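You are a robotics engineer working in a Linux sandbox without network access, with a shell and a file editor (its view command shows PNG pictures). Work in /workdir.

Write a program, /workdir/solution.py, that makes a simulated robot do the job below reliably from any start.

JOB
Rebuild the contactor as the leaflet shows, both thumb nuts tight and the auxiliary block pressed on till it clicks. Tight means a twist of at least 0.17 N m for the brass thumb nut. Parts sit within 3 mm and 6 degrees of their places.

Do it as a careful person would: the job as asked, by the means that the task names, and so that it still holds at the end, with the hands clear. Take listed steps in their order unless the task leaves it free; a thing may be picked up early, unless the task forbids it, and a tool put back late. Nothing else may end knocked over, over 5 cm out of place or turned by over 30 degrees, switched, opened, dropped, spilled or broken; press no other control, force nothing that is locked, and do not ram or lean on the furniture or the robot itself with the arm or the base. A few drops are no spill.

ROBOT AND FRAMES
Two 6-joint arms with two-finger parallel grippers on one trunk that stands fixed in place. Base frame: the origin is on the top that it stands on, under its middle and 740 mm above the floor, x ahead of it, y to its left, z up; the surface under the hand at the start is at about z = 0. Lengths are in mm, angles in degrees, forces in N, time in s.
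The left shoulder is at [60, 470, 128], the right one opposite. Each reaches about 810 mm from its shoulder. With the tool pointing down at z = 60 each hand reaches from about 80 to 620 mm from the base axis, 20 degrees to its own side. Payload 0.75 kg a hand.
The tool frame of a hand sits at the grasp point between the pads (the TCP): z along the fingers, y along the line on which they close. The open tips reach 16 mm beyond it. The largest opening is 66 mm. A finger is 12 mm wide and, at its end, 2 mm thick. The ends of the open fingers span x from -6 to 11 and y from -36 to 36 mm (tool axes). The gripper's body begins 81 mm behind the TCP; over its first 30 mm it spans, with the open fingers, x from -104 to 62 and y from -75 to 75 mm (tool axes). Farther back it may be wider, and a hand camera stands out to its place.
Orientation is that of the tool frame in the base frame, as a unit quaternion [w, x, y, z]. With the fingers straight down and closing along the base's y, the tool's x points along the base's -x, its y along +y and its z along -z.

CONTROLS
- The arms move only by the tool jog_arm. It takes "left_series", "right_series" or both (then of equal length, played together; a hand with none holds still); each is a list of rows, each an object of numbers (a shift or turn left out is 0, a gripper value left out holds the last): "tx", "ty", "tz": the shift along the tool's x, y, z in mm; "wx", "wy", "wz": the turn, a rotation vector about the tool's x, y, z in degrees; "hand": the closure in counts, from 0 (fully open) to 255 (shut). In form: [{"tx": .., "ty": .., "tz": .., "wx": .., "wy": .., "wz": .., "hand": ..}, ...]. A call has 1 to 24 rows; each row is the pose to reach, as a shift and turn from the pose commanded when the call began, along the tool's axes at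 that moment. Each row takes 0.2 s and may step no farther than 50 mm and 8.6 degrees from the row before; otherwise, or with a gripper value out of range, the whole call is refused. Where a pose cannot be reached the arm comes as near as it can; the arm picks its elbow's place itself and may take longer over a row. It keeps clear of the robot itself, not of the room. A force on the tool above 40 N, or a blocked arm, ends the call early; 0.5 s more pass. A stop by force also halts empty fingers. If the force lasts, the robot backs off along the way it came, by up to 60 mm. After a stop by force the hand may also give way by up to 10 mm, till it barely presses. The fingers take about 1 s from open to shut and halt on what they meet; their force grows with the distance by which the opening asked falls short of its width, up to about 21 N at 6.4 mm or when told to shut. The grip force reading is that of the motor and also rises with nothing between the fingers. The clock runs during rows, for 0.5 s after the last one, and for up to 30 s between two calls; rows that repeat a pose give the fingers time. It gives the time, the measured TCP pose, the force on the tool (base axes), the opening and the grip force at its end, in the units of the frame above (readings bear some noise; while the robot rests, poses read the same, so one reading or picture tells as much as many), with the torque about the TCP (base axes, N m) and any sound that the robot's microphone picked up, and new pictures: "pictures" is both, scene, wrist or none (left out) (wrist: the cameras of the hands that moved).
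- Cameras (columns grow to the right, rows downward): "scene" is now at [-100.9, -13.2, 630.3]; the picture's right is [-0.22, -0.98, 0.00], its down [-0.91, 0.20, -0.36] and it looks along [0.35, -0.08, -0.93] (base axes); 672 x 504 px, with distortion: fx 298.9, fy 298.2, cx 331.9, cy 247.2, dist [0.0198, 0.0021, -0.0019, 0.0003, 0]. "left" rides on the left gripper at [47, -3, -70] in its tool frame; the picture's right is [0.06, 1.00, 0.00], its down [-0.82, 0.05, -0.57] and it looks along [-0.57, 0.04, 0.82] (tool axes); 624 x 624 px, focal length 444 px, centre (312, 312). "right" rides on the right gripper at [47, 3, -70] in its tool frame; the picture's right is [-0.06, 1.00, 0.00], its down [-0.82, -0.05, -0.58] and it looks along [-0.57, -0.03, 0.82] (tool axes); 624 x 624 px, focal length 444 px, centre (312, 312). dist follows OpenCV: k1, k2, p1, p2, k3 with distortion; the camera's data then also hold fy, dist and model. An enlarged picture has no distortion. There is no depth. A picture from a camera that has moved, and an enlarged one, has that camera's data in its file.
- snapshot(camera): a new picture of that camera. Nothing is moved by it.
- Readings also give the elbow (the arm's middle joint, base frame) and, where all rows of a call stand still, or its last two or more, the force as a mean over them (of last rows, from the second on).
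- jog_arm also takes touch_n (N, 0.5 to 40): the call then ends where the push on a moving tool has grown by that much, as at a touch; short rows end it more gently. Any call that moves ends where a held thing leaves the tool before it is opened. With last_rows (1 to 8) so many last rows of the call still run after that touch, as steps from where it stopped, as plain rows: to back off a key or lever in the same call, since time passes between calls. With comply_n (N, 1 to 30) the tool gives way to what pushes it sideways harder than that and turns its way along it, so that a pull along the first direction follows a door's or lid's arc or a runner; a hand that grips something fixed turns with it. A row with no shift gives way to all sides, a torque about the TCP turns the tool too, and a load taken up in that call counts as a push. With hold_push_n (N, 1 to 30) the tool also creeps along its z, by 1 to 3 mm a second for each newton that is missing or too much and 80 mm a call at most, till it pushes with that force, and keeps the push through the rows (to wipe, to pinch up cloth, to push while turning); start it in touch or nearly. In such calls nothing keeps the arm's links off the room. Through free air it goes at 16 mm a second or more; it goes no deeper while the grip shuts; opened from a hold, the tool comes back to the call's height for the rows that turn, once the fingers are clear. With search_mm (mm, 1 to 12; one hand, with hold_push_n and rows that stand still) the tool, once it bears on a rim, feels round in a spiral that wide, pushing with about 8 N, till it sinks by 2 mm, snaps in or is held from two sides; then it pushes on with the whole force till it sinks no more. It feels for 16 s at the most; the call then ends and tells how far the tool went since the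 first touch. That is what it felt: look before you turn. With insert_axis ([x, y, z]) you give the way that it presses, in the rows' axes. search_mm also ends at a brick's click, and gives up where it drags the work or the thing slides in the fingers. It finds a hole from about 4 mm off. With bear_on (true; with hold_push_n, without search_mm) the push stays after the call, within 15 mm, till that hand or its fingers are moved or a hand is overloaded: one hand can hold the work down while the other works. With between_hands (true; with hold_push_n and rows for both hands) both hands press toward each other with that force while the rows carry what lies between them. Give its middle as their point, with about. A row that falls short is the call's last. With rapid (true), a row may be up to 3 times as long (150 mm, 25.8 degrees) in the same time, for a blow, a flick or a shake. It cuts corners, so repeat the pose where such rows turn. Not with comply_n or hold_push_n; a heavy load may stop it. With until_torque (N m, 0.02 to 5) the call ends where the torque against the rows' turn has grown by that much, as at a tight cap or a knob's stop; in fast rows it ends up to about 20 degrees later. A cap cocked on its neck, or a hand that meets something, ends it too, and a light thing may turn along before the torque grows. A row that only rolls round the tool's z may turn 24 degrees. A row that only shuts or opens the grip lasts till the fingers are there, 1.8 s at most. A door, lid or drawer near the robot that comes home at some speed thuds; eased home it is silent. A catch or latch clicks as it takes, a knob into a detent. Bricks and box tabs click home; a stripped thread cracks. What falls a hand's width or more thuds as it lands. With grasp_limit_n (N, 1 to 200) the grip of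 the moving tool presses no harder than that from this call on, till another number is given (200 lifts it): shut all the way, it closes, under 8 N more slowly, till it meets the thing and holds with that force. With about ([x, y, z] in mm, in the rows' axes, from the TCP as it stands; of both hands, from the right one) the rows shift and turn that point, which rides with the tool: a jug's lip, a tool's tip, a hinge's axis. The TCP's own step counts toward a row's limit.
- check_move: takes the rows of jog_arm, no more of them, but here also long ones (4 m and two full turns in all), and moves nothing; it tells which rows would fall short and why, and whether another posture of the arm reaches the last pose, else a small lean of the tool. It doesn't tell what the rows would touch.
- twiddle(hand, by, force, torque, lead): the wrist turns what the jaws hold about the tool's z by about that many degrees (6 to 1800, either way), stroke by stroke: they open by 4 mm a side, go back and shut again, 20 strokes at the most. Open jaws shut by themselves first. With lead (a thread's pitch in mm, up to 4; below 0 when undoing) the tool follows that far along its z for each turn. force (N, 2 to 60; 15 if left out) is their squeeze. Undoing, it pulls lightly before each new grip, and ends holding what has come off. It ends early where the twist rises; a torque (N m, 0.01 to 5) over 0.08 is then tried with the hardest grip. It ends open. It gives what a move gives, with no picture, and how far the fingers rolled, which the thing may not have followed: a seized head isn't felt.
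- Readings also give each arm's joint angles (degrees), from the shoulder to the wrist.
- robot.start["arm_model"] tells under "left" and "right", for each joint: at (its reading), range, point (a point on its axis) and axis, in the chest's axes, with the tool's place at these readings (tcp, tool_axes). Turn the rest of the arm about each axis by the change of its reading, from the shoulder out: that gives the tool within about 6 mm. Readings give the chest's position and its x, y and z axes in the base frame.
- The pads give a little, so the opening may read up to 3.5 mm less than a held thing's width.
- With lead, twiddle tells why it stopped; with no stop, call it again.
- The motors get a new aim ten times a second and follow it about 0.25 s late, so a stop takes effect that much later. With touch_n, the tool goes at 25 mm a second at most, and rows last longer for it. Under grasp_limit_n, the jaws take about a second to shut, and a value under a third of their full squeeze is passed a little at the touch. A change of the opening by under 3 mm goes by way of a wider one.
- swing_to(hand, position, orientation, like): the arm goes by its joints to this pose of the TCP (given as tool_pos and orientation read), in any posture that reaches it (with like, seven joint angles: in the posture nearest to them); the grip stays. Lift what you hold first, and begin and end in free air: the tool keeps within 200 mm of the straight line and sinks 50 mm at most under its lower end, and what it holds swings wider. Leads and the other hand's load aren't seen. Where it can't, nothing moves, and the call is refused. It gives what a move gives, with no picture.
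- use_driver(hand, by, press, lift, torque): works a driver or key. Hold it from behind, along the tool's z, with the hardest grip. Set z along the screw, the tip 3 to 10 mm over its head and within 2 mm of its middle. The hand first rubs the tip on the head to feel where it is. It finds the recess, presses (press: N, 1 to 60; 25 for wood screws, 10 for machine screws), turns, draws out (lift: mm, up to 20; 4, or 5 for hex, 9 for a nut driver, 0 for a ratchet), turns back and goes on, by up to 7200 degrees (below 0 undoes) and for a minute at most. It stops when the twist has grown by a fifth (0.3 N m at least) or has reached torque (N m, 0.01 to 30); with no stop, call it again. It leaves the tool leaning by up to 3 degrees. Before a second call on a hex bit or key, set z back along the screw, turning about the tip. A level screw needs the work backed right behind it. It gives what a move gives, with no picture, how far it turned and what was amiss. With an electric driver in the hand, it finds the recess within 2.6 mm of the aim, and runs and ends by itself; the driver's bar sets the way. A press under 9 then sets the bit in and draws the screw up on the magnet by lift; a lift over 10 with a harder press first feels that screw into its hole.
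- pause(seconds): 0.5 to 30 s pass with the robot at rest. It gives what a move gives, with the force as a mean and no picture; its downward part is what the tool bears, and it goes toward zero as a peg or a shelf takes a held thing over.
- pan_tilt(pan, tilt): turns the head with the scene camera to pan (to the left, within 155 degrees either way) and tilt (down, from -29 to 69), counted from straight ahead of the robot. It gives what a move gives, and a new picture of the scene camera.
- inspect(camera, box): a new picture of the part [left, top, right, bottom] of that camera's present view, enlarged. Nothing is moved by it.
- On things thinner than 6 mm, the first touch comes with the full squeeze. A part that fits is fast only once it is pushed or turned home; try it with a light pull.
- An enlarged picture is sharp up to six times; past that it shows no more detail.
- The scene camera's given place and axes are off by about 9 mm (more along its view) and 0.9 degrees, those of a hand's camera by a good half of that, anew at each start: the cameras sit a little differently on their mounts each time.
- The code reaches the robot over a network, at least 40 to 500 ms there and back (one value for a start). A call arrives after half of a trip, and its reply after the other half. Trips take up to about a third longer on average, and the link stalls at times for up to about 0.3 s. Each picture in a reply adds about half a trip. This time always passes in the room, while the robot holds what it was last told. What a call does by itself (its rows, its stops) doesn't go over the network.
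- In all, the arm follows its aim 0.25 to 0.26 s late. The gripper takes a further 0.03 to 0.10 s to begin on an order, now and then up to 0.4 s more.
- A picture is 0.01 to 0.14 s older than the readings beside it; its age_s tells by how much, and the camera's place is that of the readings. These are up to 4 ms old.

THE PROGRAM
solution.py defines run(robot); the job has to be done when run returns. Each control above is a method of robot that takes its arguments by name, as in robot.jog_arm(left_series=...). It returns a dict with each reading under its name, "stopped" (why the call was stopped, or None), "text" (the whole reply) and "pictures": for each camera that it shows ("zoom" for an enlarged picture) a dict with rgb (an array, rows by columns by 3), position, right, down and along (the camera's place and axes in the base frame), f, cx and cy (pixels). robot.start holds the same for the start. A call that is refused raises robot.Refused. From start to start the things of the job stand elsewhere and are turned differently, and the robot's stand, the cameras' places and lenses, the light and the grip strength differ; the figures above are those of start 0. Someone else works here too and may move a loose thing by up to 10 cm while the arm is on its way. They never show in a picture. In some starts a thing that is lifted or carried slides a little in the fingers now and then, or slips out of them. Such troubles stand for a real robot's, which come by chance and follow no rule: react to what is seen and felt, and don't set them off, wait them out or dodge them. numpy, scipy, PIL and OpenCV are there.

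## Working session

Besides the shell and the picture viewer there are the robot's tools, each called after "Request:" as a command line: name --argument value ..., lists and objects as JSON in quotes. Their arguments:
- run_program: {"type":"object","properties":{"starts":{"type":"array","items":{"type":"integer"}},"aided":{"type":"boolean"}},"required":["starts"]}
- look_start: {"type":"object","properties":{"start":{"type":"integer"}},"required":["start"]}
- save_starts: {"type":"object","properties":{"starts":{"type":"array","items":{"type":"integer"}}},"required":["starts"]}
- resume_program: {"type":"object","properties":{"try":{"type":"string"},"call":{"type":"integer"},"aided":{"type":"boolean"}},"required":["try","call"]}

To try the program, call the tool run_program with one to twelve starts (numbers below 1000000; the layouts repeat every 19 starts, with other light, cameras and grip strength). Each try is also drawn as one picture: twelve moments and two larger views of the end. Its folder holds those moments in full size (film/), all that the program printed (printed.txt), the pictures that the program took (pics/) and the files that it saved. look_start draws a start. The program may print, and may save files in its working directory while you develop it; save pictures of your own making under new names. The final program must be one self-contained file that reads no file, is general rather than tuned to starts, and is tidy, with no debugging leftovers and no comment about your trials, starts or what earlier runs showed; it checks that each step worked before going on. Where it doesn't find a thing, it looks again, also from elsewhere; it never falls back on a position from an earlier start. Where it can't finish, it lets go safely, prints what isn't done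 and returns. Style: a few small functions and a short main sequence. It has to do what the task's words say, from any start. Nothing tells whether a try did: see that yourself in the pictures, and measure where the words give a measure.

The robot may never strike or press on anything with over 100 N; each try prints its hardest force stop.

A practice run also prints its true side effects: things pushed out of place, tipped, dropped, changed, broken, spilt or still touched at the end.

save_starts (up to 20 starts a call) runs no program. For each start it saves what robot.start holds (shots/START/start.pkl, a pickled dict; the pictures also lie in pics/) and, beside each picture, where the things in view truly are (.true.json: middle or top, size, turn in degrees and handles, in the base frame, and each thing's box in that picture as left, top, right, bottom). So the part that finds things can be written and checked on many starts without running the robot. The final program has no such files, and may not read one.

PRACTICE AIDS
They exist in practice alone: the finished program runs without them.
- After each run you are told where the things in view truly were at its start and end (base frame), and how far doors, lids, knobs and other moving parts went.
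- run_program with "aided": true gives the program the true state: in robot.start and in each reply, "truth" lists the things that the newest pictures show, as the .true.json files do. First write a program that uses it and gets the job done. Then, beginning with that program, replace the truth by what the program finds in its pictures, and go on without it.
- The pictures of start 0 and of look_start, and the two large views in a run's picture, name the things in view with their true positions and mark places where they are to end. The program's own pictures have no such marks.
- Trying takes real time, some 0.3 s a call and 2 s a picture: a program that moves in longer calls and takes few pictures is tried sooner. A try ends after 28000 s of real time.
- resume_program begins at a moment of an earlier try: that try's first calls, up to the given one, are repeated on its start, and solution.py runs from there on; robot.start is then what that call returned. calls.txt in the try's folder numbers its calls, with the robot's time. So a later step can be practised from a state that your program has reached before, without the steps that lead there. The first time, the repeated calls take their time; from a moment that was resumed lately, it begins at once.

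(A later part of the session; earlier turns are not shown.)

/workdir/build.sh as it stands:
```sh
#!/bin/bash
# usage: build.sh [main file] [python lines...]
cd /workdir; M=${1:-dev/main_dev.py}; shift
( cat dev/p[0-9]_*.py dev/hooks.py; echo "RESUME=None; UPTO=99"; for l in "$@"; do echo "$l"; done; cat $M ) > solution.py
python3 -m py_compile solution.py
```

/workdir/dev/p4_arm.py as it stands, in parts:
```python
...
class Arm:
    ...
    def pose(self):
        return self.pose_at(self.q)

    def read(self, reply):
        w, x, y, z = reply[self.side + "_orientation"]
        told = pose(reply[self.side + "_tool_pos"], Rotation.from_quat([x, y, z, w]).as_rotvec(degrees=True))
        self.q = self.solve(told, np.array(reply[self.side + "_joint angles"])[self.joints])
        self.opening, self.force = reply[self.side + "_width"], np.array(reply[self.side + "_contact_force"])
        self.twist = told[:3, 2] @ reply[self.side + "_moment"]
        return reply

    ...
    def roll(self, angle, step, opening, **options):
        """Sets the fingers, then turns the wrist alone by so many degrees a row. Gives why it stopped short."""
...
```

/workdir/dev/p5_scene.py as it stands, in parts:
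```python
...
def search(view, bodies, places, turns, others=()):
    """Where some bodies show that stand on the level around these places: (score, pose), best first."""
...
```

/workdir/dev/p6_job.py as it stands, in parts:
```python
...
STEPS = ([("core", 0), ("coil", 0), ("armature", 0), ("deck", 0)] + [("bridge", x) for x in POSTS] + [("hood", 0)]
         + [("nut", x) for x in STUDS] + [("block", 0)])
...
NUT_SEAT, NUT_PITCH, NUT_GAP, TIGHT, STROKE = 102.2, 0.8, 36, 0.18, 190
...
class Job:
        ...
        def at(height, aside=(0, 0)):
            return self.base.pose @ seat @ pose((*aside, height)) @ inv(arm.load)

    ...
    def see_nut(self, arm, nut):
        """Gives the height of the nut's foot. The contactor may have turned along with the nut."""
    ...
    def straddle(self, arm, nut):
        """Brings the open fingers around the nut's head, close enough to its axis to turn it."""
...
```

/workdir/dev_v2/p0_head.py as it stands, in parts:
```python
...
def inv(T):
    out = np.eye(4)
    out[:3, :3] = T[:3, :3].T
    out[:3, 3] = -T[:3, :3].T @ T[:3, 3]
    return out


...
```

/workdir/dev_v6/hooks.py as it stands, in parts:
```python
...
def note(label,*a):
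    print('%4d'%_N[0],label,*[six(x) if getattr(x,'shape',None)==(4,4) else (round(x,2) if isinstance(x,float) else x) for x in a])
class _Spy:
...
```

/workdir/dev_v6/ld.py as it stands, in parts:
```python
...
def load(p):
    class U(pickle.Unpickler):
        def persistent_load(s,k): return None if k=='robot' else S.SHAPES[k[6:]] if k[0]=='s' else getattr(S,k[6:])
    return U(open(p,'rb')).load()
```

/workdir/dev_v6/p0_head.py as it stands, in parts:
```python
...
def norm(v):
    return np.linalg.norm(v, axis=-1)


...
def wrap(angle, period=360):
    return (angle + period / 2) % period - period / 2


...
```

Request:
run_program --starts '[11,10,12,6]' --aided true

```text
start 11: the program ran to its end; ended at 1883 s after 985 calls; force stops 0; side effects: none; picture: runs/034_start11/film.png
truly, at the start (base frame, mm): contactor base middle [193.0, 61.0, 57.0], turned -85.0 degrees; iron core middle [63.0, 229.0, 28.0], turned -73.0 degrees; yellow coil middle [135.0, 236.0, 21.0], turned -87.0 degrees; red armature middle [208.0, 263.0, 31.0], turned -83.0 degrees; brown contact deck middle [45.0, -185.0, 16.0], turned -71.0 degrees; grey arc hood middle [132.0, -161.0, 25.0], turned -78.0 degrees; copper contact bridge middle [45.0, 323.0, 15.0], turned -74.0 degrees; copper contact bridge middle [116.0, 337.0, 15.0], turned -91.0 degrees; copper contact bridge middle [187.0, 351.0, 15.0], turned -70.0 degrees; brass thumb nut middle [71.0, -284.0, 18.0], turned -74.0 degrees; brass thumb nut middle [131.0, -267.0, 18.0], turned -74.0 degrees; white auxiliary block middle [205.0, -238.0, 27.0], turned -66.0 degrees; magnet board middle [125.0, 290.0, 5.0], turned -79.0 degrees; housing board middle [119.0, -198.0, 9.0], turned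 -74.0 degrees
truly, at the end (base frame, mm): contactor base middle [192.0, 62.0, 57.0], turned -86.0 degrees; iron core middle [193.0, 61.0, 31.0], turned -86.0 degrees; yellow coil middle [193.0, 61.0, 36.0], turned -86.0 degrees; brown contact deck middle [192.0, 62.0, 76.0], turned -86.0 degrees; grey arc hood middle [192.0, 62.0, 94.0], turned -86.0 degrees; brass thumb nut middle [189.0, 107.0, 109.0], turned 124.0 degrees; brass thumb nut middle [196.0, 16.0, 109.0], turned -90.0 degrees; white auxiliary block middle [192.0, 62.0, 118.0], turned -86.0 degrees; magnet board middle [125.0, 290.0, 5.0], turned -79.0 degrees; housing board middle [119.0, -198.0, 9.0], turned -74.0 degrees; contactor leaflet middle [472.0, 48.0, 133.0], turned -75.0 degrees

start 10: the program ran to its end; ended at 1995 s after 1113 calls; force stops 0; side effects: none; picture: runs/034_start10/film.png
truly, at the start (base frame, mm): contactor base middle [134.0, -46.0, 57.0], turned -84.0 degrees; iron core middle [28.0, 152.0, 28.0], turned -95.0 degrees; yellow coil middle [97.0, 131.0, 21.0], turned -109.0 degrees; red armature middle [174.0, 130.0, 31.0], turned -105.0 degrees; brown contact deck middle [22.0, -239.0, 16.0], turned -89.0 degrees; grey arc hood middle [112.0, -242.0, 25.0], turned -96.0 degrees; copper contact bridge middle [46.0, 246.0, 15.0], turned -96.0 degrees; copper contact bridge middle [116.0, 232.0, 15.0], turned -113.0 degrees; copper contact bridge middle [187.0, 219.0, 15.0], turned -92.0 degrees; brass thumb nut middle [16.0, -340.0, 18.0], turned -92.0 degrees; brass thumb nut middle [78.0, -343.0, 18.0], turned -92.0 degrees; white auxiliary block middle [158.0, -338.0, 27.0], turned -84.0 degrees; contactor leaflet middle [427.0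, 14.0, 133.0], turned -84.0 degrees; housing board middle [89.0, -273.0, 9.0], turned -92.0 degrees; magnet board middle [107.0, 185.0, 5.0], turned -101.0 degrees
truly, at the end (base frame, mm): contactor base middle [133.0, -41.0, 57.0], turned -86.0 degrees; yellow coil middle [133.0, -42.0, 36.0], turned -86.0 degrees; red armature middle [133.0, -41.0, 74.0], turned -87.0 degrees; brown contact deck middle [133.0, -41.0, 76.0], turned -86.0 degrees; grey arc hood middle [133.0, -41.0, 94.0], turned -86.0 degrees; copper contact bridge middle [134.0, -62.0, 91.0], turned -87.0 degrees; copper contact bridge middle [132.0, -41.0, 91.0], turned -88.0 degrees; brass thumb nut middle [136.0, -87.0, 109.0], turned -146.0 degrees; brass thumb nut middle [130.0, 5.0, 109.0], turned -166.0 degrees; white auxiliary block middle [133.0, -41.0, 118.0], turned -86.0 degrees; housing board middle [89.0, -273.0, 9.0], turned -92.0 degrees; magnet board middle [108.0, 185.0, 5.0], turned -101.0 degrees; contactor leaflet middle [427.0, 14.0, 133.0], turned -84.0 degrees

start 12: the program ran to its end; ended at 2508 s after 1354 calls; force stops 0; side effects: none; picture: runs/034_start12/film.png
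truly, at the start (base frame, mm): contactor base middle [151.0, 51.0, 57.0], turned -116.0 degrees; iron core middle [61.0, 240.0, 28.0], turned -83.0 degrees; yellow coil middle [133.0, 235.0, 21.0], turned -97.0 degrees; red armature middle [209.0, 249.0, 31.0], turned -93.0 degrees; brown contact deck middle [8.0, -165.0, 16.0], turned -85.0 degrees; grey arc hood middle [98.0, -163.0, 25.0], turned -92.0 degrees; copper contact bridge middle [59.0, 336.0, 15.0], turned -84.0 degrees; copper contact bridge middle [131.0, 338.0, 15.0], turned -101.0 degrees; copper contact bridge middle [203.0, 339.0, 15.0], turned -80.0 degrees; brass thumb nut middle [9.0, -267.0, 18.0], turned -88.0 degrees; brass thumb nut middle [71.0, -266.0, 18.0], turned -88.0 degrees; white auxiliary block middle [150.0, -255.0, 27.0], turned -80.0 degrees; magnet board middle [132.0, 290.0, 5.0], turned -89.0 degrees
truly, at the end (base frame, mm): contactor base middle [147.0, 61.0, 57.0], turned -121.0 degrees; iron core middle [147.0, 61.0, 31.0], turned -121.0 degrees; yellow coil middle [148.0, 60.0, 36.0], turned -121.0 degrees; brown contact deck middle [147.0, 62.0, 76.0], turned -121.0 degrees; grey arc hood middle [147.0, 61.0, 94.0], turned -121.0 degrees; brass thumb nut middle [124.0, 22.0, 109.0], turned -140.0 degrees; brass thumb nut middle [171.0, 101.0, 109.0], turned -103.0 degrees; white auxiliary block middle [147.0, 61.0, 118.0], turned -121.0 degrees; magnet board middle [131.0, 290.0, 5.0], turned -89.0 degrees; housing board middle [76.0, -196.0, 9.0], turned -89.0 degrees; contactor leaflet middle [414.0, -12.0, 133.0], turned -91.0 degrees

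start 6: the program ran to its end; ended at 1381 s after 951 calls; force stops 0; side effects: none; picture: runs/034_start6/film.png
truly, at the start (base frame, mm): contactor base middle [131.0, 0.0, 57.0], turned 84.0 degrees; iron core middle [218.0, -173.0, 28.0], turned 100.0 degrees; yellow coil middle [146.0, -172.0, 21.0], turned 86.0 degrees; red armature middle [71.0, -191.0, 31.0], turned 90.0 degrees; brown contact deck middle [191.0, 207.0, 16.0], turned 98.0 degrees; grey arc hood middle [102.0, 198.0, 25.0], turned 91.0 degrees; copper contact bridge middle [226.0, -269.0, 15.0], turned 99.0 degrees; copper contact bridge middle [154.0, -275.0, 15.0], turned 82.0 degrees; copper contact bridge middle [82.0, -280.0, 15.0], turned 103.0 degrees; brass thumb nut middle [184.0, 309.0, 18.0], turned 95.0 degrees; brass thumb nut middle [122.0, 303.0, 18.0], turned 95.0 degrees; white auxiliary block middle [43.0, 287.0, 27.0], turned 103.0 degrees; magnet board middle [150.0, -227.0, 5.0], turned 94.0 degrees; housing board middle [121.0, 232.0, 9.0], turned 95.0 degrees
truly, at the end (base frame, mm): contactor base middle [132.0, 2.0, 57.0], turned 84.0 degrees; yellow coil middle [133.0, 3.0, 36.0], turned 83.0 degrees; brown contact deck middle [133.0, 1.0, 76.0], turned 84.0 degrees; grey arc hood middle [133.0, 1.0, 94.0], turned 84.0 degrees; brass thumb nut middle [137.0, 48.0, 109.0], turned 49.0 degrees; brass thumb nut middle [127.0, -44.0, 109.0], turned -158.0 degrees; white auxiliary block middle [133.0, 1.0, 118.0], turned 84.0 degrees; magnet board middle [150.0, -227.0, 5.0], turned 94.0 degrees; housing board middle [121.0, 232.0, 9.0], turned 95.0 degrees
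```

```bash
cd /workdir; cat > dev/sum.py <<'E'
import sys,re,pickle
for R in sys.argv[1:]:
    out=[]
    try: L=pickle.load(open(R+'/log.pkl','rb')); F=max(max(r.get('left_finger_force',0),r.get('right_finger_force',0)) for _,_,r in L)
    except Exception: F=None
    for l in open(R+'/printed.txt'):
        w=l.split()
        if not w: continue
        if len(w)>2 and w[1]=='=====': out.append('|%s %s:'%(w[0],w[2]))
        elif len(w)>2 and w[1]=='seen': out.append(re.findall(r'-?\d+\.\d*',l.split('seen')[1])[2][:4])
        elif len(w)>2 and w[1]=='seated':
            v=[float(x) for x in re.findall(r'-?\d+\.\d*',l.split('seated')[1])]; out.append('S(%.2f %.1f %.1f)'%(v[0],v[3],(v[4]**2+v[5]**2)**.5))
        elif w[0] in('Mishap:','Given','The'): out.append('<<'+l.strip()+'>>')
        elif len(w)>2 and w[1] in('PUT','DOWN'): out.append(w[1]+l.split(w[1])[1].strip().replace('ON','').replace(' ',''))
        elif len(w)>2 and w[1]=='STROKE': out.append('%s/%s%s'%(w[3],w[4][0],''.join(w[5:7]).replace('(','=')))
        elif len(w)>2 and w[1]=='STOPPED' and 'torque' not in l: out.append('<<%s STOP %s>>'%(w[0],' '.join(w[3:14])))
    print(R,F,' '.join(out))
E
python3 dev/sum.py runs/034_start*
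```

```text
runs/034_start10 30.0 |26 core: 0.2 S(0.68 0.7 0.1) |102 coil: 0.07 S(0.82 0.8 0.1) |166 armature: <<Mishap: the armature has slid in the fingers.>> -0.0 S(0.75 0.1 0.4) |288 deck: 0.78 S(0.70 0.9 0.2) |340 bridge: 0.1 S(0.75 0.9 1.1) |382 bridge: -0.4 S(0.79 0.7 0.6) |432 bridge: <<Mishap: the bridge is not where it was.>> -0.2 S(0.75 0.9 0.6) |510 hood: -0.6 S(0.83 0.2 0.1) |559 nut: 5.8 6.07 -0.4 S(0.82 -0.4 1.3) PUT(-64,-83,[134,-47],107.0) DOWN(-61,-83,[133,-48],102.0) None/F=-26,-83, <<Mishap: a move was refused (the rows must be a list of 1 to 24 entries).>> S(0.80 -5.8 0.8) PUT(-26,-83,[133,-48],102.0) DOWN(-66,-83,[133,-48],102.0) 0.18/T=-78,-84, None/F=-79,-86, |746 nut: -1.5 S(0.82 -1.0 0.3) PUT(-43,-86,[131,-45],107.0) DOWN(-49,-85,[133,-44],102.0) 0.18/F=-54,-85, 0.18/F=-55,-85, 0.18/F=-56,-85, 0.18/F=-56,-85, 0.18/F=-56,-85, 0.18/F=-56,-85, 0.18/F=-57,-85, 0.18/F=-57,-85, <<Mishap: a nut did not get tight.>> S(0.74 -4.9 0.6) PUT(-57,-85,[133,-44],102.0) DOWN(-48,-85,[133,-44],102.0) 0.18/F=-55,-85, 0.18/F=-55,-85, 0.18/F=-56,-85, 0.18/F=-56,-85, 0.18/F=-57,-85, 0.18/F=-57,-85, 0.18/F=-57,-85, 0.18/F=-57,-85, <<Mishap: a nut did not get tight.>> S(0.78 -5.3 1.2) PUT(-57,-85,[133,-45],102.0) DOWN(-57,-85,[133,-45],102.0) 0.18/F=-58,-86, 0.18/F=-58,-86, 0.18/F=-59,-86, 0.18/F=-59,-86, 0.18/F=-60,-86, 0.18/F=-60,-86, 0.18/T=-60,-86, None/F=-60,-86, |1055 block: 0.73 S(0.76 1.4 0.7) <<The contactor is rebuilt.>>
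runs/034_start11 33.9 |25 core: 0.25 S(0.62 1.0 0.4) |87 coil: 0.49 S(0.75 0.9 0.2) |150 armature: 0.15 S(0.63 0.4 0.9) |209 deck: -0.0 S(0.73 0.9 0.4) |260 bridge: -0.1 S(0.85 1.1 5.4) |316 bridge: <<Mishap: the bridge has slid in the fingers.>> <<Mishap: the contactor is not where it was.>> 0.89 S(0.70 1.9 1.5) |499 bridge: 0.52 S(0.83 -0.5 0.2) |548 hood: -1.8 S(0.82 0.1 0.2) |599 nut: 0.14 0.15 S(0.75 -0.3 0.3) PUT(-135,-85,[193,60],107.0) DOWN(-131,-85,[193,60],102.0) None/F=-116,-85, <<Mishap: a move was refused (the rows must be a list of 1 to 24 entries).>> S(0.89 -5.1 0.2) PUT(-116,-85,[194,60],102.0) DOWN(-131,-85,[193,61],102.0) 0.18/T=-149,-85, None/F=-151,-85, |813 nut: 0.01 S(0.76 -0.6 0.6) PUT(15,-85,[193,60],107.0) DOWN(18,-86,[193,61],102.0) 0.18/T=2,-86, None/F=-4,-86, |933 block: 0.73 S(0.72 1.2 0.7) <<The contactor is rebuilt.>>
runs/034_start12 20.9 |26 core: 0.33 S(0.63 1.0 0.3) |88 coil: 0.52 S(0.61 0.3 0.7) |150 armature: 0.39 S(0.70 0.6 0.6) |207 deck: 0.17 S(0.72 0.3 0.2) |263 bridge: 0.55 S(0.87 0.5 0.3) |328 bridge: <<Mishap: the bridge has slid in the fingers.>> 0.48 S(0.76 1.3 0.6) |439 bridge: <<Mishap: the bridge has slid in the fingers.>> <<Mishap: the bridge left the fingers.>> 0.91 S(0.75 2.4 1.4) |587 hood: -0.7 S(0.83 0.1 0.3) |639 nut: 0.41 0.24 S(0.74 0.4 0.4) PUT(28,-116,[151,51],107.0) DOWN(32,-116,[151,52],102.0) None/F=50,-116, <<Mishap: a move was refused (the rows must be a list of 1 to 24 entries).>> S(0.81 -4.3 0.3) PUT(50,-116,[151,52],102.0) DOWN(24,-116,[151,52],102.0) 0.18/T=18,-115, None/F=17,-115, |861 nut: -0.0 S(0.89 -0.2 1.3) PUT(-2,-115,[151,52],107.0) DOWN(2,-117,[149,54],102.0) 0.18/F=-10,-117, 0.18/F=-12,-117, 0.18/F=-12,-117, 0.18/F=-13,-117, 0.18/F=-13,-117, 0.18/F=-13,-117, 0.18/F=-13,-117, 0.18/F=-14,-117, <<Mishap: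 a nut did not get tight.>> S(0.77 -4.4 0.5) PUT(-14,-117,[149,54],102.0) DOWN(-14,-117,[149,54],102.0) 0.18/F=-14,-117, 0.18/F=-14,-117, 0.18/F=-14,-117, 0.18/F=-15,-117, 0.18/F=-15,-118, 0.18/F=-15,-118, 0.18/F=-16,-118, 0.18/F=-16,-118, <<Mishap: a nut did not get tight.>> S(0.78 -4.4 0.8) PUT(-16,-118,[149,55],102.0) DOWN(-16,-118,[149,55],102.0) 0.18/F=-17,-118, 0.18/F=-17,-118, 0.18/F=-16,-119, 0.18/F=-17,-120, 0.18/F=-18,-120, 0.18/F=-17,-121, 0.18/F=-18,-121, 0.18/F=-18,-121, <<Mishap: a nut did not get tight.>> S(0.80 -5.0 0.3) PUT(-18,-121,[148,59],102.0) DOWN(-18,-121,[147,59],102.0) 0.18/F=-18,-121, 0.18/T=-19,-121, None/F=-19,-121, |1296 block: 0.95 S(0.71 0.9 0.1) <<The contactor is rebuilt.>>
runs/034_start6 34.1 |26 core: -0.0 S(0.73 0.2 0.3) |98 coil: 0.21 S(0.87 0.5 0.2) |169 armature: 0.4 S(0.81 0.9 0.2) |232 deck: 0.37 S(0.72 0.1 0.4) |296 bridge: 0.43 S(0.80 0.1 0.9) |358 bridge: 0.37 S(0.78 0.1 0.6) |403 bridge: 0.13 S(0.81 0.1 0.8) |465 hood: -0.3 S(0.78 0.5 0.3) |516 nut: -0.5 S(0.85 -0.1 0.5) PUT(131,84,[131,0],107.0) DOWN(137,84,[132,0],102.0) None/F=172,84, <<Mishap: a move was refused (the rows must be a list of 1 to 24 entries).>> S(0.90 -5.4 1.3) PUT(172,84,[132,0],102.0) DOWN(135,84,[132,0],102.0) 0.18/T=132,84, None/F=118,84, |697 nut: 6.36 4.62 -0.4 S(0.83 -0.1 0.7) PUT(-19,84,[132,0],107.0) DOWN(-19,84,[133,2],102.0) 0.18/T=-34,84, None/F=-35,84, |881 block: 0.73 S(0.70 1.9 0.7) <<The contactor is rebuilt.>>
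```

```bash
cd /workdir; cat > /tmp/po.py <<'E'
import sys,re,pickle,numpy as np
from scipy.spatial.transform import Rotation as Ro
for R,nut0,b0 in (('032_start4',95+0,90),('032_start18',-97,-96),('032_start3',None,-75),('032_start1',None,-71),('034_start10',-92,-84),('034_start6',95,84)):
    import json,glob
    s=R.split('start')[1]; t=json.load(open(glob.glob(f'shots/{s}/**/*scene*.true.json',recursive=True)[0])); t=t if isinstance(t,list) else t['things']
    nut0=[x['yaw'] for x in t if 'nut' in x['name']][0]
    L=pickle.load(open(f'runs/{R}/log.pkl','rb')); lines=open(f'runs/{R}/printed.txt').read().split('\n')
    i=[k for k,l in enumerate(lines) if '===== nut' in l][0]; g=None
    for l in lines[i:]:
        w=l.split()
        if len(w)>1 and w[1]=='grip': g=int(w[0])+1
        if len(w)>1 and w[1]=='seen': p=int(w[0])
        if len(w)>1 and w[1]=='seated': break
    def Rm(n):
        _,kw,r=L[n-1]; side='left' if 'left_series' in kw else 'right'; w,x,y,z=r[side+'_orientation']; return Ro.from_quat([x,y,z,w]).as_matrix()
    D=Rm(p)@Rm(g).T; d=np.degrees(np.arctan2(D[1,0]-D[0,1],D[0,0]+D[1,1]))
    print(R,'put on',round((nut0+d-b0+180)%360-180))
    for l in lines[i:]:
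        if re.search('AFTER|CAL|LONG|LOOS|PUT',l): print('    ',l[:520].strip())
        if 'LONG' in l or 'PUT' in l: break
E
python3 /tmp/po.py
```

```text
032_start4 put on -39
     642 AFTER (-52, 89, [126, -3])
     645 LOOSENED (-39, 90, [126, -2]) 0.16
     717 CAL 3:0.19/0.09@-39,89 7:0.22/0.12@-43,89 11:0.27/0.10@-46,89 15:0.29/0.14@-50,89 19:0.36/0.14@-53,89 23:0.32/0.14@-56,89 27:0.41/0.17@-59,89 31:0.16/0.09@-59,89 35:0.18/0.15@-59,88 39:0.29/0.16@-59,88 43:0.23/0.13@-60,88 47:0.13/0.05@-60,88 51:0.19/0.13@-60,88 55:0.10/0.12@-60,88 57:-0.01/-0.06@-59,88 61:0.07/0.07@-59,88 65:0.04/0.09@-59,88 69:0.05/0.06@-59,88 73:0.09/0.07@-59,88 77:0.05/0.05@-59,88 81:0.06/0.04@-59,88 85:0.09/0.04@-59,88 89:0.06/0.04@-59,88 93:0.06/0.02@-59,88 [-0.5 -1.8 -0.3]
     719 AFTER CAL None
     802 AFTER (-64, 84, [126, 29])
     804 LONG (-64, 82, [129, 37]) 0.03
032_start18 put on -6
     695 AFTER (-14, -96, [164, -41])
     698 LOOSENED (36, -96, [164, -41]) 0.12
     770 CAL 3:0.11/0.06@33,-96 7:0.09/0.04@29,-96 11:0.08/0.04@24,-96 15:0.10/0.10@21,-96 19:0.12/0.10@17,-96 23:0.10/0.12@13,-96 27:0.18/0.09@9,-96 31:0.09/0.09@5,-96 35:0.14/0.08@1,-96 39:0.15/0.10@-2,-96 43:0.19/0.11@-5,-96 47:0.18/0.05@-7,-96 51:0.23/0.09@-9,-96 55:0.10/0.11@-9,-96 59:0.19/0.10@-10,-96 63:0.13/0.10@-10,-96 67:0.17/0.10@-10,-96 71:0.18/0.13@-11,-96 74:0.23/0.12@-12,-96 79:0.25/0.12@-13,-96 83:0.14/0.10@-13,-96 86:0.20/0.13@-14,-96 91:0.23/0.10@-14,-96 95:0.21/0.13@-15,-96 [-1.8 -6.1  0.3]
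     772 AFTER CAL (-15, -96, [165, -40])
     775 LONG (-27, -95, [168, -37]) 0.04
032_start3 put on -32
     848 AFTER (-46, -76, [158, 62])
     855 LOOSENED (-15, -75, [158, 62]) 0.18
     927 CAL 2:0.14/0.07@-17,-75 7:0.16/0.10@-21,-75 10:0.14/0.09@-24,-75 14:0.19/0.05@-28,-75 18:0.16/0.13@-31,-75 22:0.19/0.10@-35,-75 26:0.23/0.09@-37,-75 30:0.20/0.12@-39,-75 34:0.25/0.14@-41,-75 38:0.19/0.14@-41,-75 42:0.14/0.15@-42,-75 47:0.20/0.11@-42,-75 50:0.31/0.16@-42,-76 54:0.28/0.15@-44,-76 58:0.31/0.14@-46,-76 62:0.30/0.17@-47,-76 66:0.25/0.13@-47,-77 70:0.17/0.12@-47,-77 74:0.21/0.13@-47,-77 78:0.25/0.16@-48,-77 82:0.22/0.15@-48,-77 86:0.15/0.11@-48,-77 90:0.20/0.14@-48,-77 94:0.32/0.17@-49,-77 [-4.2  1.
     929 AFTER CAL (-49, -77, [158, 63])
     946 LONG (-51, -81, [155, 67]) -0.26
032_start1 put on -63
     704 AFTER (-76, -70, [143, 0])
     707 LOOSENED (-61, -70, [143, 1]) 0.15
     779 CAL 2:0.23/0.12@-64,-70 6:0.20/0.12@-67,-70 11:0.25/0.18@-71,-70 14:0.28/0.16@-75,-70 19:0.31/0.17@-77,-71 22:0.35/0.15@-81,-71 26:0.32/0.21@-84,-71 30:0.43/0.22@-87,-71 35:0.27/0.15@-89,-71 39:0.22/0.15@-89,-71 43:0.30/0.15@-89,-71 47:0.30/0.15@-89,-72 51:0.23/0.11@-89,-72 55:0.24/0.11@-89,-72 58:0.34/0.21@-90,-72 63:0.18/0.07@-91,-72 67:0.18/0.10@-91,-72 71:0.05/-0.00@-90,-72 75:0.03/0.04@-90,-72 79:0.09/0.08@-90,-72 83:0.01/0.02@-91,-71 87:0.06/0.07@-91,-71 91:0.06/0.05@-91,-71 95:0.05/0.02@-91,-71 [0.1 0.7
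     781 AFTER CAL (-90, -71, [147, 11])
     805 LONG (-91, -70, [156, 20]) 0.06
034_start10 put on -65
     660 PUT ON (-64, -83, [134, -47], 107.0)
034_start6 put on 131
     577 PUT ON (131, 84, [131, 0], 107.0)
```

```bash
cd /workdir; cat > dev/main_pad.py <<'E'
def _rel(job,nut):
    tr=job.robot.snapshot(camera='scene').get('truth',[])
    b=[t for t in tr if 'base' in t['name']]; n=[t for t in tr if 'nut' in t['name'] and norm(np.array(t['centre'][:2])-nut.pose[:2,3])<25]
    return (int(wrap(n[0]['yaw']-b[0]['yaw'])),int(b[0]['yaw']),[int(v) for v in b[0]['centre'][:2]]) if b and n else (0,0,0)
_run_down=Job.run_down; _over=Job.over_nut; OFF=[0,0]
def over_nut(job,arm,nut,tips): return _over(job,arm,nut,tips+OFF[1])@pose((-OFF[0],0,0))
def run_down(job,arm,nut):
    job._put=_rel(job,nut)[0]; _run_down(job,arm,nut); note('DOWN',wrap(job._put-_rel(job,nut)[0]))
def stroke(job,arm,nut,angle,step,**kw):
    job.straddle(arm,nut); at=(inv(arm.pose)@nut.pose)[:3,3]
    start=arm.q[5]; st=arm.roll(angle,step,0,about=[float(at[0]),0,0],**kw); tw=-arm.twist; w=arm.opening
    arm.roll((start-arm.q[5])*arm.roll_sign,22,NUT_GAP,about=[float(at[0]),0,0])
    r=_rel(job,nut); job.see_nut(arm,nut); th=wrap(job._put-r[0])
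    note('PAD','x%.1f y%.1f tips%.1f'%(at[0],at[1],at[2]-16),angle,step,kw.get('until_torque'),'T' if st else 'F','theta',th,'tw %.2f'%tw,w,r[1:])
    return th
def wrench(job,arm,nut):
    for off in [(2.5,0),(0,0),(2.5,-2.5),(0,-2.5),(4,0),(2.5,2),(2.5,0),(0,0),(2.5,-2.5),(1.3,-1)]:
        OFF[:]=off
        th=stroke(job,arm,nut,45,10)
        th=stroke(job,arm,nut,29,10)
        OFF[:]=(2.5,0)
        for _ in range(4):
            if th<0: break
            th=stroke(job,arm,nut,-min(th+12,40),12)
    for lev in (0.02,0.06,0.1,0.14,0.18): stroke(job,arm,nut,40,2,until_torque=lev)
Job.run_down=run_down; Job.wrench=wrench; Job.over_nut=over_nut
STEPS[:]=[('deck',0),('hood',0),('nut',46)]
_run=run
def run(robot):
    robot=_Spy(robot)
    try:
        _run(robot)
    finally:
        _pk.dump(_LOG,open('log.pkl','wb'))
        print(' '*2500)
E
./build.sh dev/main_pad.py '_SAVE=False'
```

```text
(no output)
```

Request:
run_program --starts '[12,10,18]' --aided true

```text
start 12: the program ran to its end; ended at 1278 s after 785 calls; force stops 0; side effects: none; picture: runs/035_start12/film.png
truly, at the start (base frame, mm): contactor base middle [151.0, 51.0, 57.0], turned -116.0 degrees; iron core middle [61.0, 240.0, 28.0], turned -83.0 degrees; yellow coil middle [133.0, 235.0, 21.0], turned -97.0 degrees; red armature middle [209.0, 249.0, 31.0], turned -93.0 degrees; brown contact deck middle [8.0, -165.0, 16.0], turned -85.0 degrees; grey arc hood middle [98.0, -163.0, 25.0], turned -92.0 degrees; copper contact bridge middle [59.0, 336.0, 15.0], turned -84.0 degrees; copper contact bridge middle [131.0, 338.0, 15.0], turned -101.0 degrees; copper contact bridge middle [203.0, 339.0, 15.0], turned -80.0 degrees; brass thumb nut middle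 [9.0, -267.0, 18.0], turned -88.0 degrees; brass thumb nut middle [71.0, -266.0, 18.0], turned -88.0 degrees; white auxiliary block middle [150.0, -255.0, 27.0], turned -80.0 degrees; magnet board middle [132.0, 290.0, 5.0], turned -89.0 degrees
truly, at the end (base frame, mm): contactor base middle [140.0, 58.0, 57.0], turned -127.0 degrees; iron core middle [61.0, 240.0, 28.0], turned -83.0 degrees; yellow coil middle [133.0, 235.0, 21.0], turned -97.0 degrees; red armature middle [209.0, 249.0, 31.0], turned -93.0 degrees; brown contact deck middle [140.0, 58.0, 76.0], turned -127.0 degrees; grey arc hood middle [140.0, 58.0, 95.0], turned -127.0 degrees; copper contact bridge middle [59.0, 336.0, 15.0], turned -84.0 degrees; copper contact bridge middle [131.0, 338.0, 15.0], turned -101.0 degrees; copper contact bridge middle [203.0, 339.0, 15.0], turned -80.0 degrees; brass thumb nut middle [9.0, -268.0, 18.0], turned -88.0 degrees; brass thumb nut middle [112.0, 21.0, 109.0], turned -100.0 degrees; white auxiliary block middle [151.0, -255.0, 27.0], turned -80.0 degrees; magnet board middle [132.0, 290.0, 5.0], turned -89.0 degrees; housing board middle [77.0, -196.0, 9.0], turned -88.0 degrees; contactor leaflet middle [414.0, -12.0, 133.0], turned -91.0 degrees

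start 10: the program ran to its end; ended at 991 s after 592 calls; force stops 0; side effects: none; picture: runs/035_start10/film.png
truly, at the start (base frame, mm): contactor base middle [134.0, -46.0, 57.0], turned -84.0 degrees; iron core middle [28.0, 152.0, 28.0], turned -95.0 degrees; yellow coil middle [97.0, 131.0, 21.0], turned -109.0 degrees; red armature middle [174.0, 130.0, 31.0], turned -105.0 degrees; brown contact deck middle [22.0, -239.0, 16.0], turned -89.0 degrees; grey arc hood middle [112.0, -242.0, 25.0], turned -96.0 degrees; copper contact bridge middle [46.0, 246.0, 15.0], turned -96.0 degrees; copper contact bridge middle [116.0, 232.0, 15.0], turned -113.0 degrees; copper contact bridge middle [187.0, 219.0, 15.0], turned -92.0 degrees; brass thumb nut middle [16.0, -340.0, 18.0], turned -92.0 degrees; brass thumb nut middle [78.0, -343.0, 18.0], turned -92.0 degrees; white auxiliary block middle [158.0, -338.0, 27.0], turned -84.0 degrees; contactor leaflet middle [427.0, 14.0, 133.0], turned -84.0 degrees; housing board middle [89.0, -273.0, 9.0], turned -92.0 degrees; magnet board middle [107.0, 185.0, 5.0], turned -101.0 degrees
truly, at the end (base frame, mm): contactor base middle [153.0, -40.0, 57.0], turned -80.0 degrees; iron core middle [28.0, 152.0, 28.0], turned -95.0 degrees; yellow coil middle [97.0, 131.0, 21.0], turned -109.0 degrees; red armature middle [174.0, 130.0, 31.0], turned -105.0 degrees; brown contact deck middle [153.0, -40.0, 76.0], turned -80.0 degrees; grey arc hood middle [153.0, -40.0, 95.0], turned -80.0 degrees; copper contact bridge middle [46.0, 246.0, 15.0], turned -96.0 degrees; copper contact bridge middle [116.0, 232.0, 15.0], turned -113.0 degrees; copper contact bridge middle [187.0, 219.0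, 15.0], turned -92.0 degrees; brass thumb nut middle [16.0, -340.0, 18.0], turned -92.0 degrees; brass thumb nut middle [161.0, -85.0, 109.0], turned -96.0 degrees; white auxiliary block middle [159.0, -338.0, 27.0], turned -84.0 degrees; magnet board middle [107.0, 185.0, 5.0], turned -101.0 degrees; housing board middle [89.0, -273.0, 9.0], turned -92.0 degrees; contactor leaflet middle [427.0, 14.0, 133.0], turned -84.0 degrees

start 18: the program ran to its end; ended at 1129 s after 666 calls; force stops 0; side effects: none; picture: runs/035_start18/film.png
truly, at the start (base frame, mm): contactor base middle [164.0, -40.0, 57.0], turned -96.0 degrees; iron core middle [52.0, 137.0, 28.0], turned -72.0 degrees; yellow coil middle [124.0, 145.0, 21.0], turned -86.0 degrees; red armature middle [195.0, 173.0, 31.0], turned -82.0 degrees; brown contact deck middle [26.0, -247.0, 16.0], turned -94.0 degrees; grey arc hood middle [115.0, -258.0, 25.0], turned -101.0 degrees; copper contact bridge middle [32.0, 230.0, 15.0], turned -73.0 degrees; copper contact bridge middle [102.0, 245.0, 15.0], turned -90.0 degrees; copper contact bridge middle [173.0, 260.0, 15.0], turned -69.0 degrees; brass thumb nut middle [11.0, -348.0, 18.0], turned -97.0 degrees; brass thumb nut middle [73.0, -355.0, 18.0], turned -97.0 degrees; white auxiliary block middle [153.0, -357.0, 27.0], turned -89.0 degrees; contactor leaflet middle [413.0, -122.0, 133.0], turned -78.0 degrees; magnet board middle [112.0, 198.0, 5.0], turned -78.0 degrees; housing board middle [90.0, -287.0, 9.0], turned -97.0 degrees
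truly, at the end (base frame, mm): contactor base middle [167.0, -43.0, 57.0], turned -108.0 degrees; iron core middle [52.0, 137.0, 28.0], turned -72.0 degrees; yellow coil middle [124.0, 145.0, 21.0], turned -86.0 degrees; red armature middle [195.0, 173.0, 31.0], turned -82.0 degrees; brown contact deck middle [167.0, -42.0, 76.0], turned -108.0 degrees; grey arc hood middle [167.0, -42.0, 95.0], turned -108.0 degrees; copper contact bridge middle [32.0, 230.0, 15.0], turned -73.0 degrees; copper contact bridge middle [102.0, 245.0, 15.0], turned -90.0 degrees; copper contact bridge middle [173.0, 260.0, 15.0], turned -69.0 degrees; brass thumb nut middle [12.0, -348.0, 18.0], turned -97.0 degrees; brass thumb nut middle [153.0, -86.0, 109.0], turned -129.0 degrees; white auxiliary block middle [154.0, -357.0, 27.0], turned -89.0 degrees; magnet board middle [112.0, 198.0, 5.0], turned -78.0 degrees; housing board middle [90.0, -287.0, 9.0], turned -97.0 degrees; contactor leaflet middle [413.0, -122.0, 133.0], turned -78.0 degrees
```

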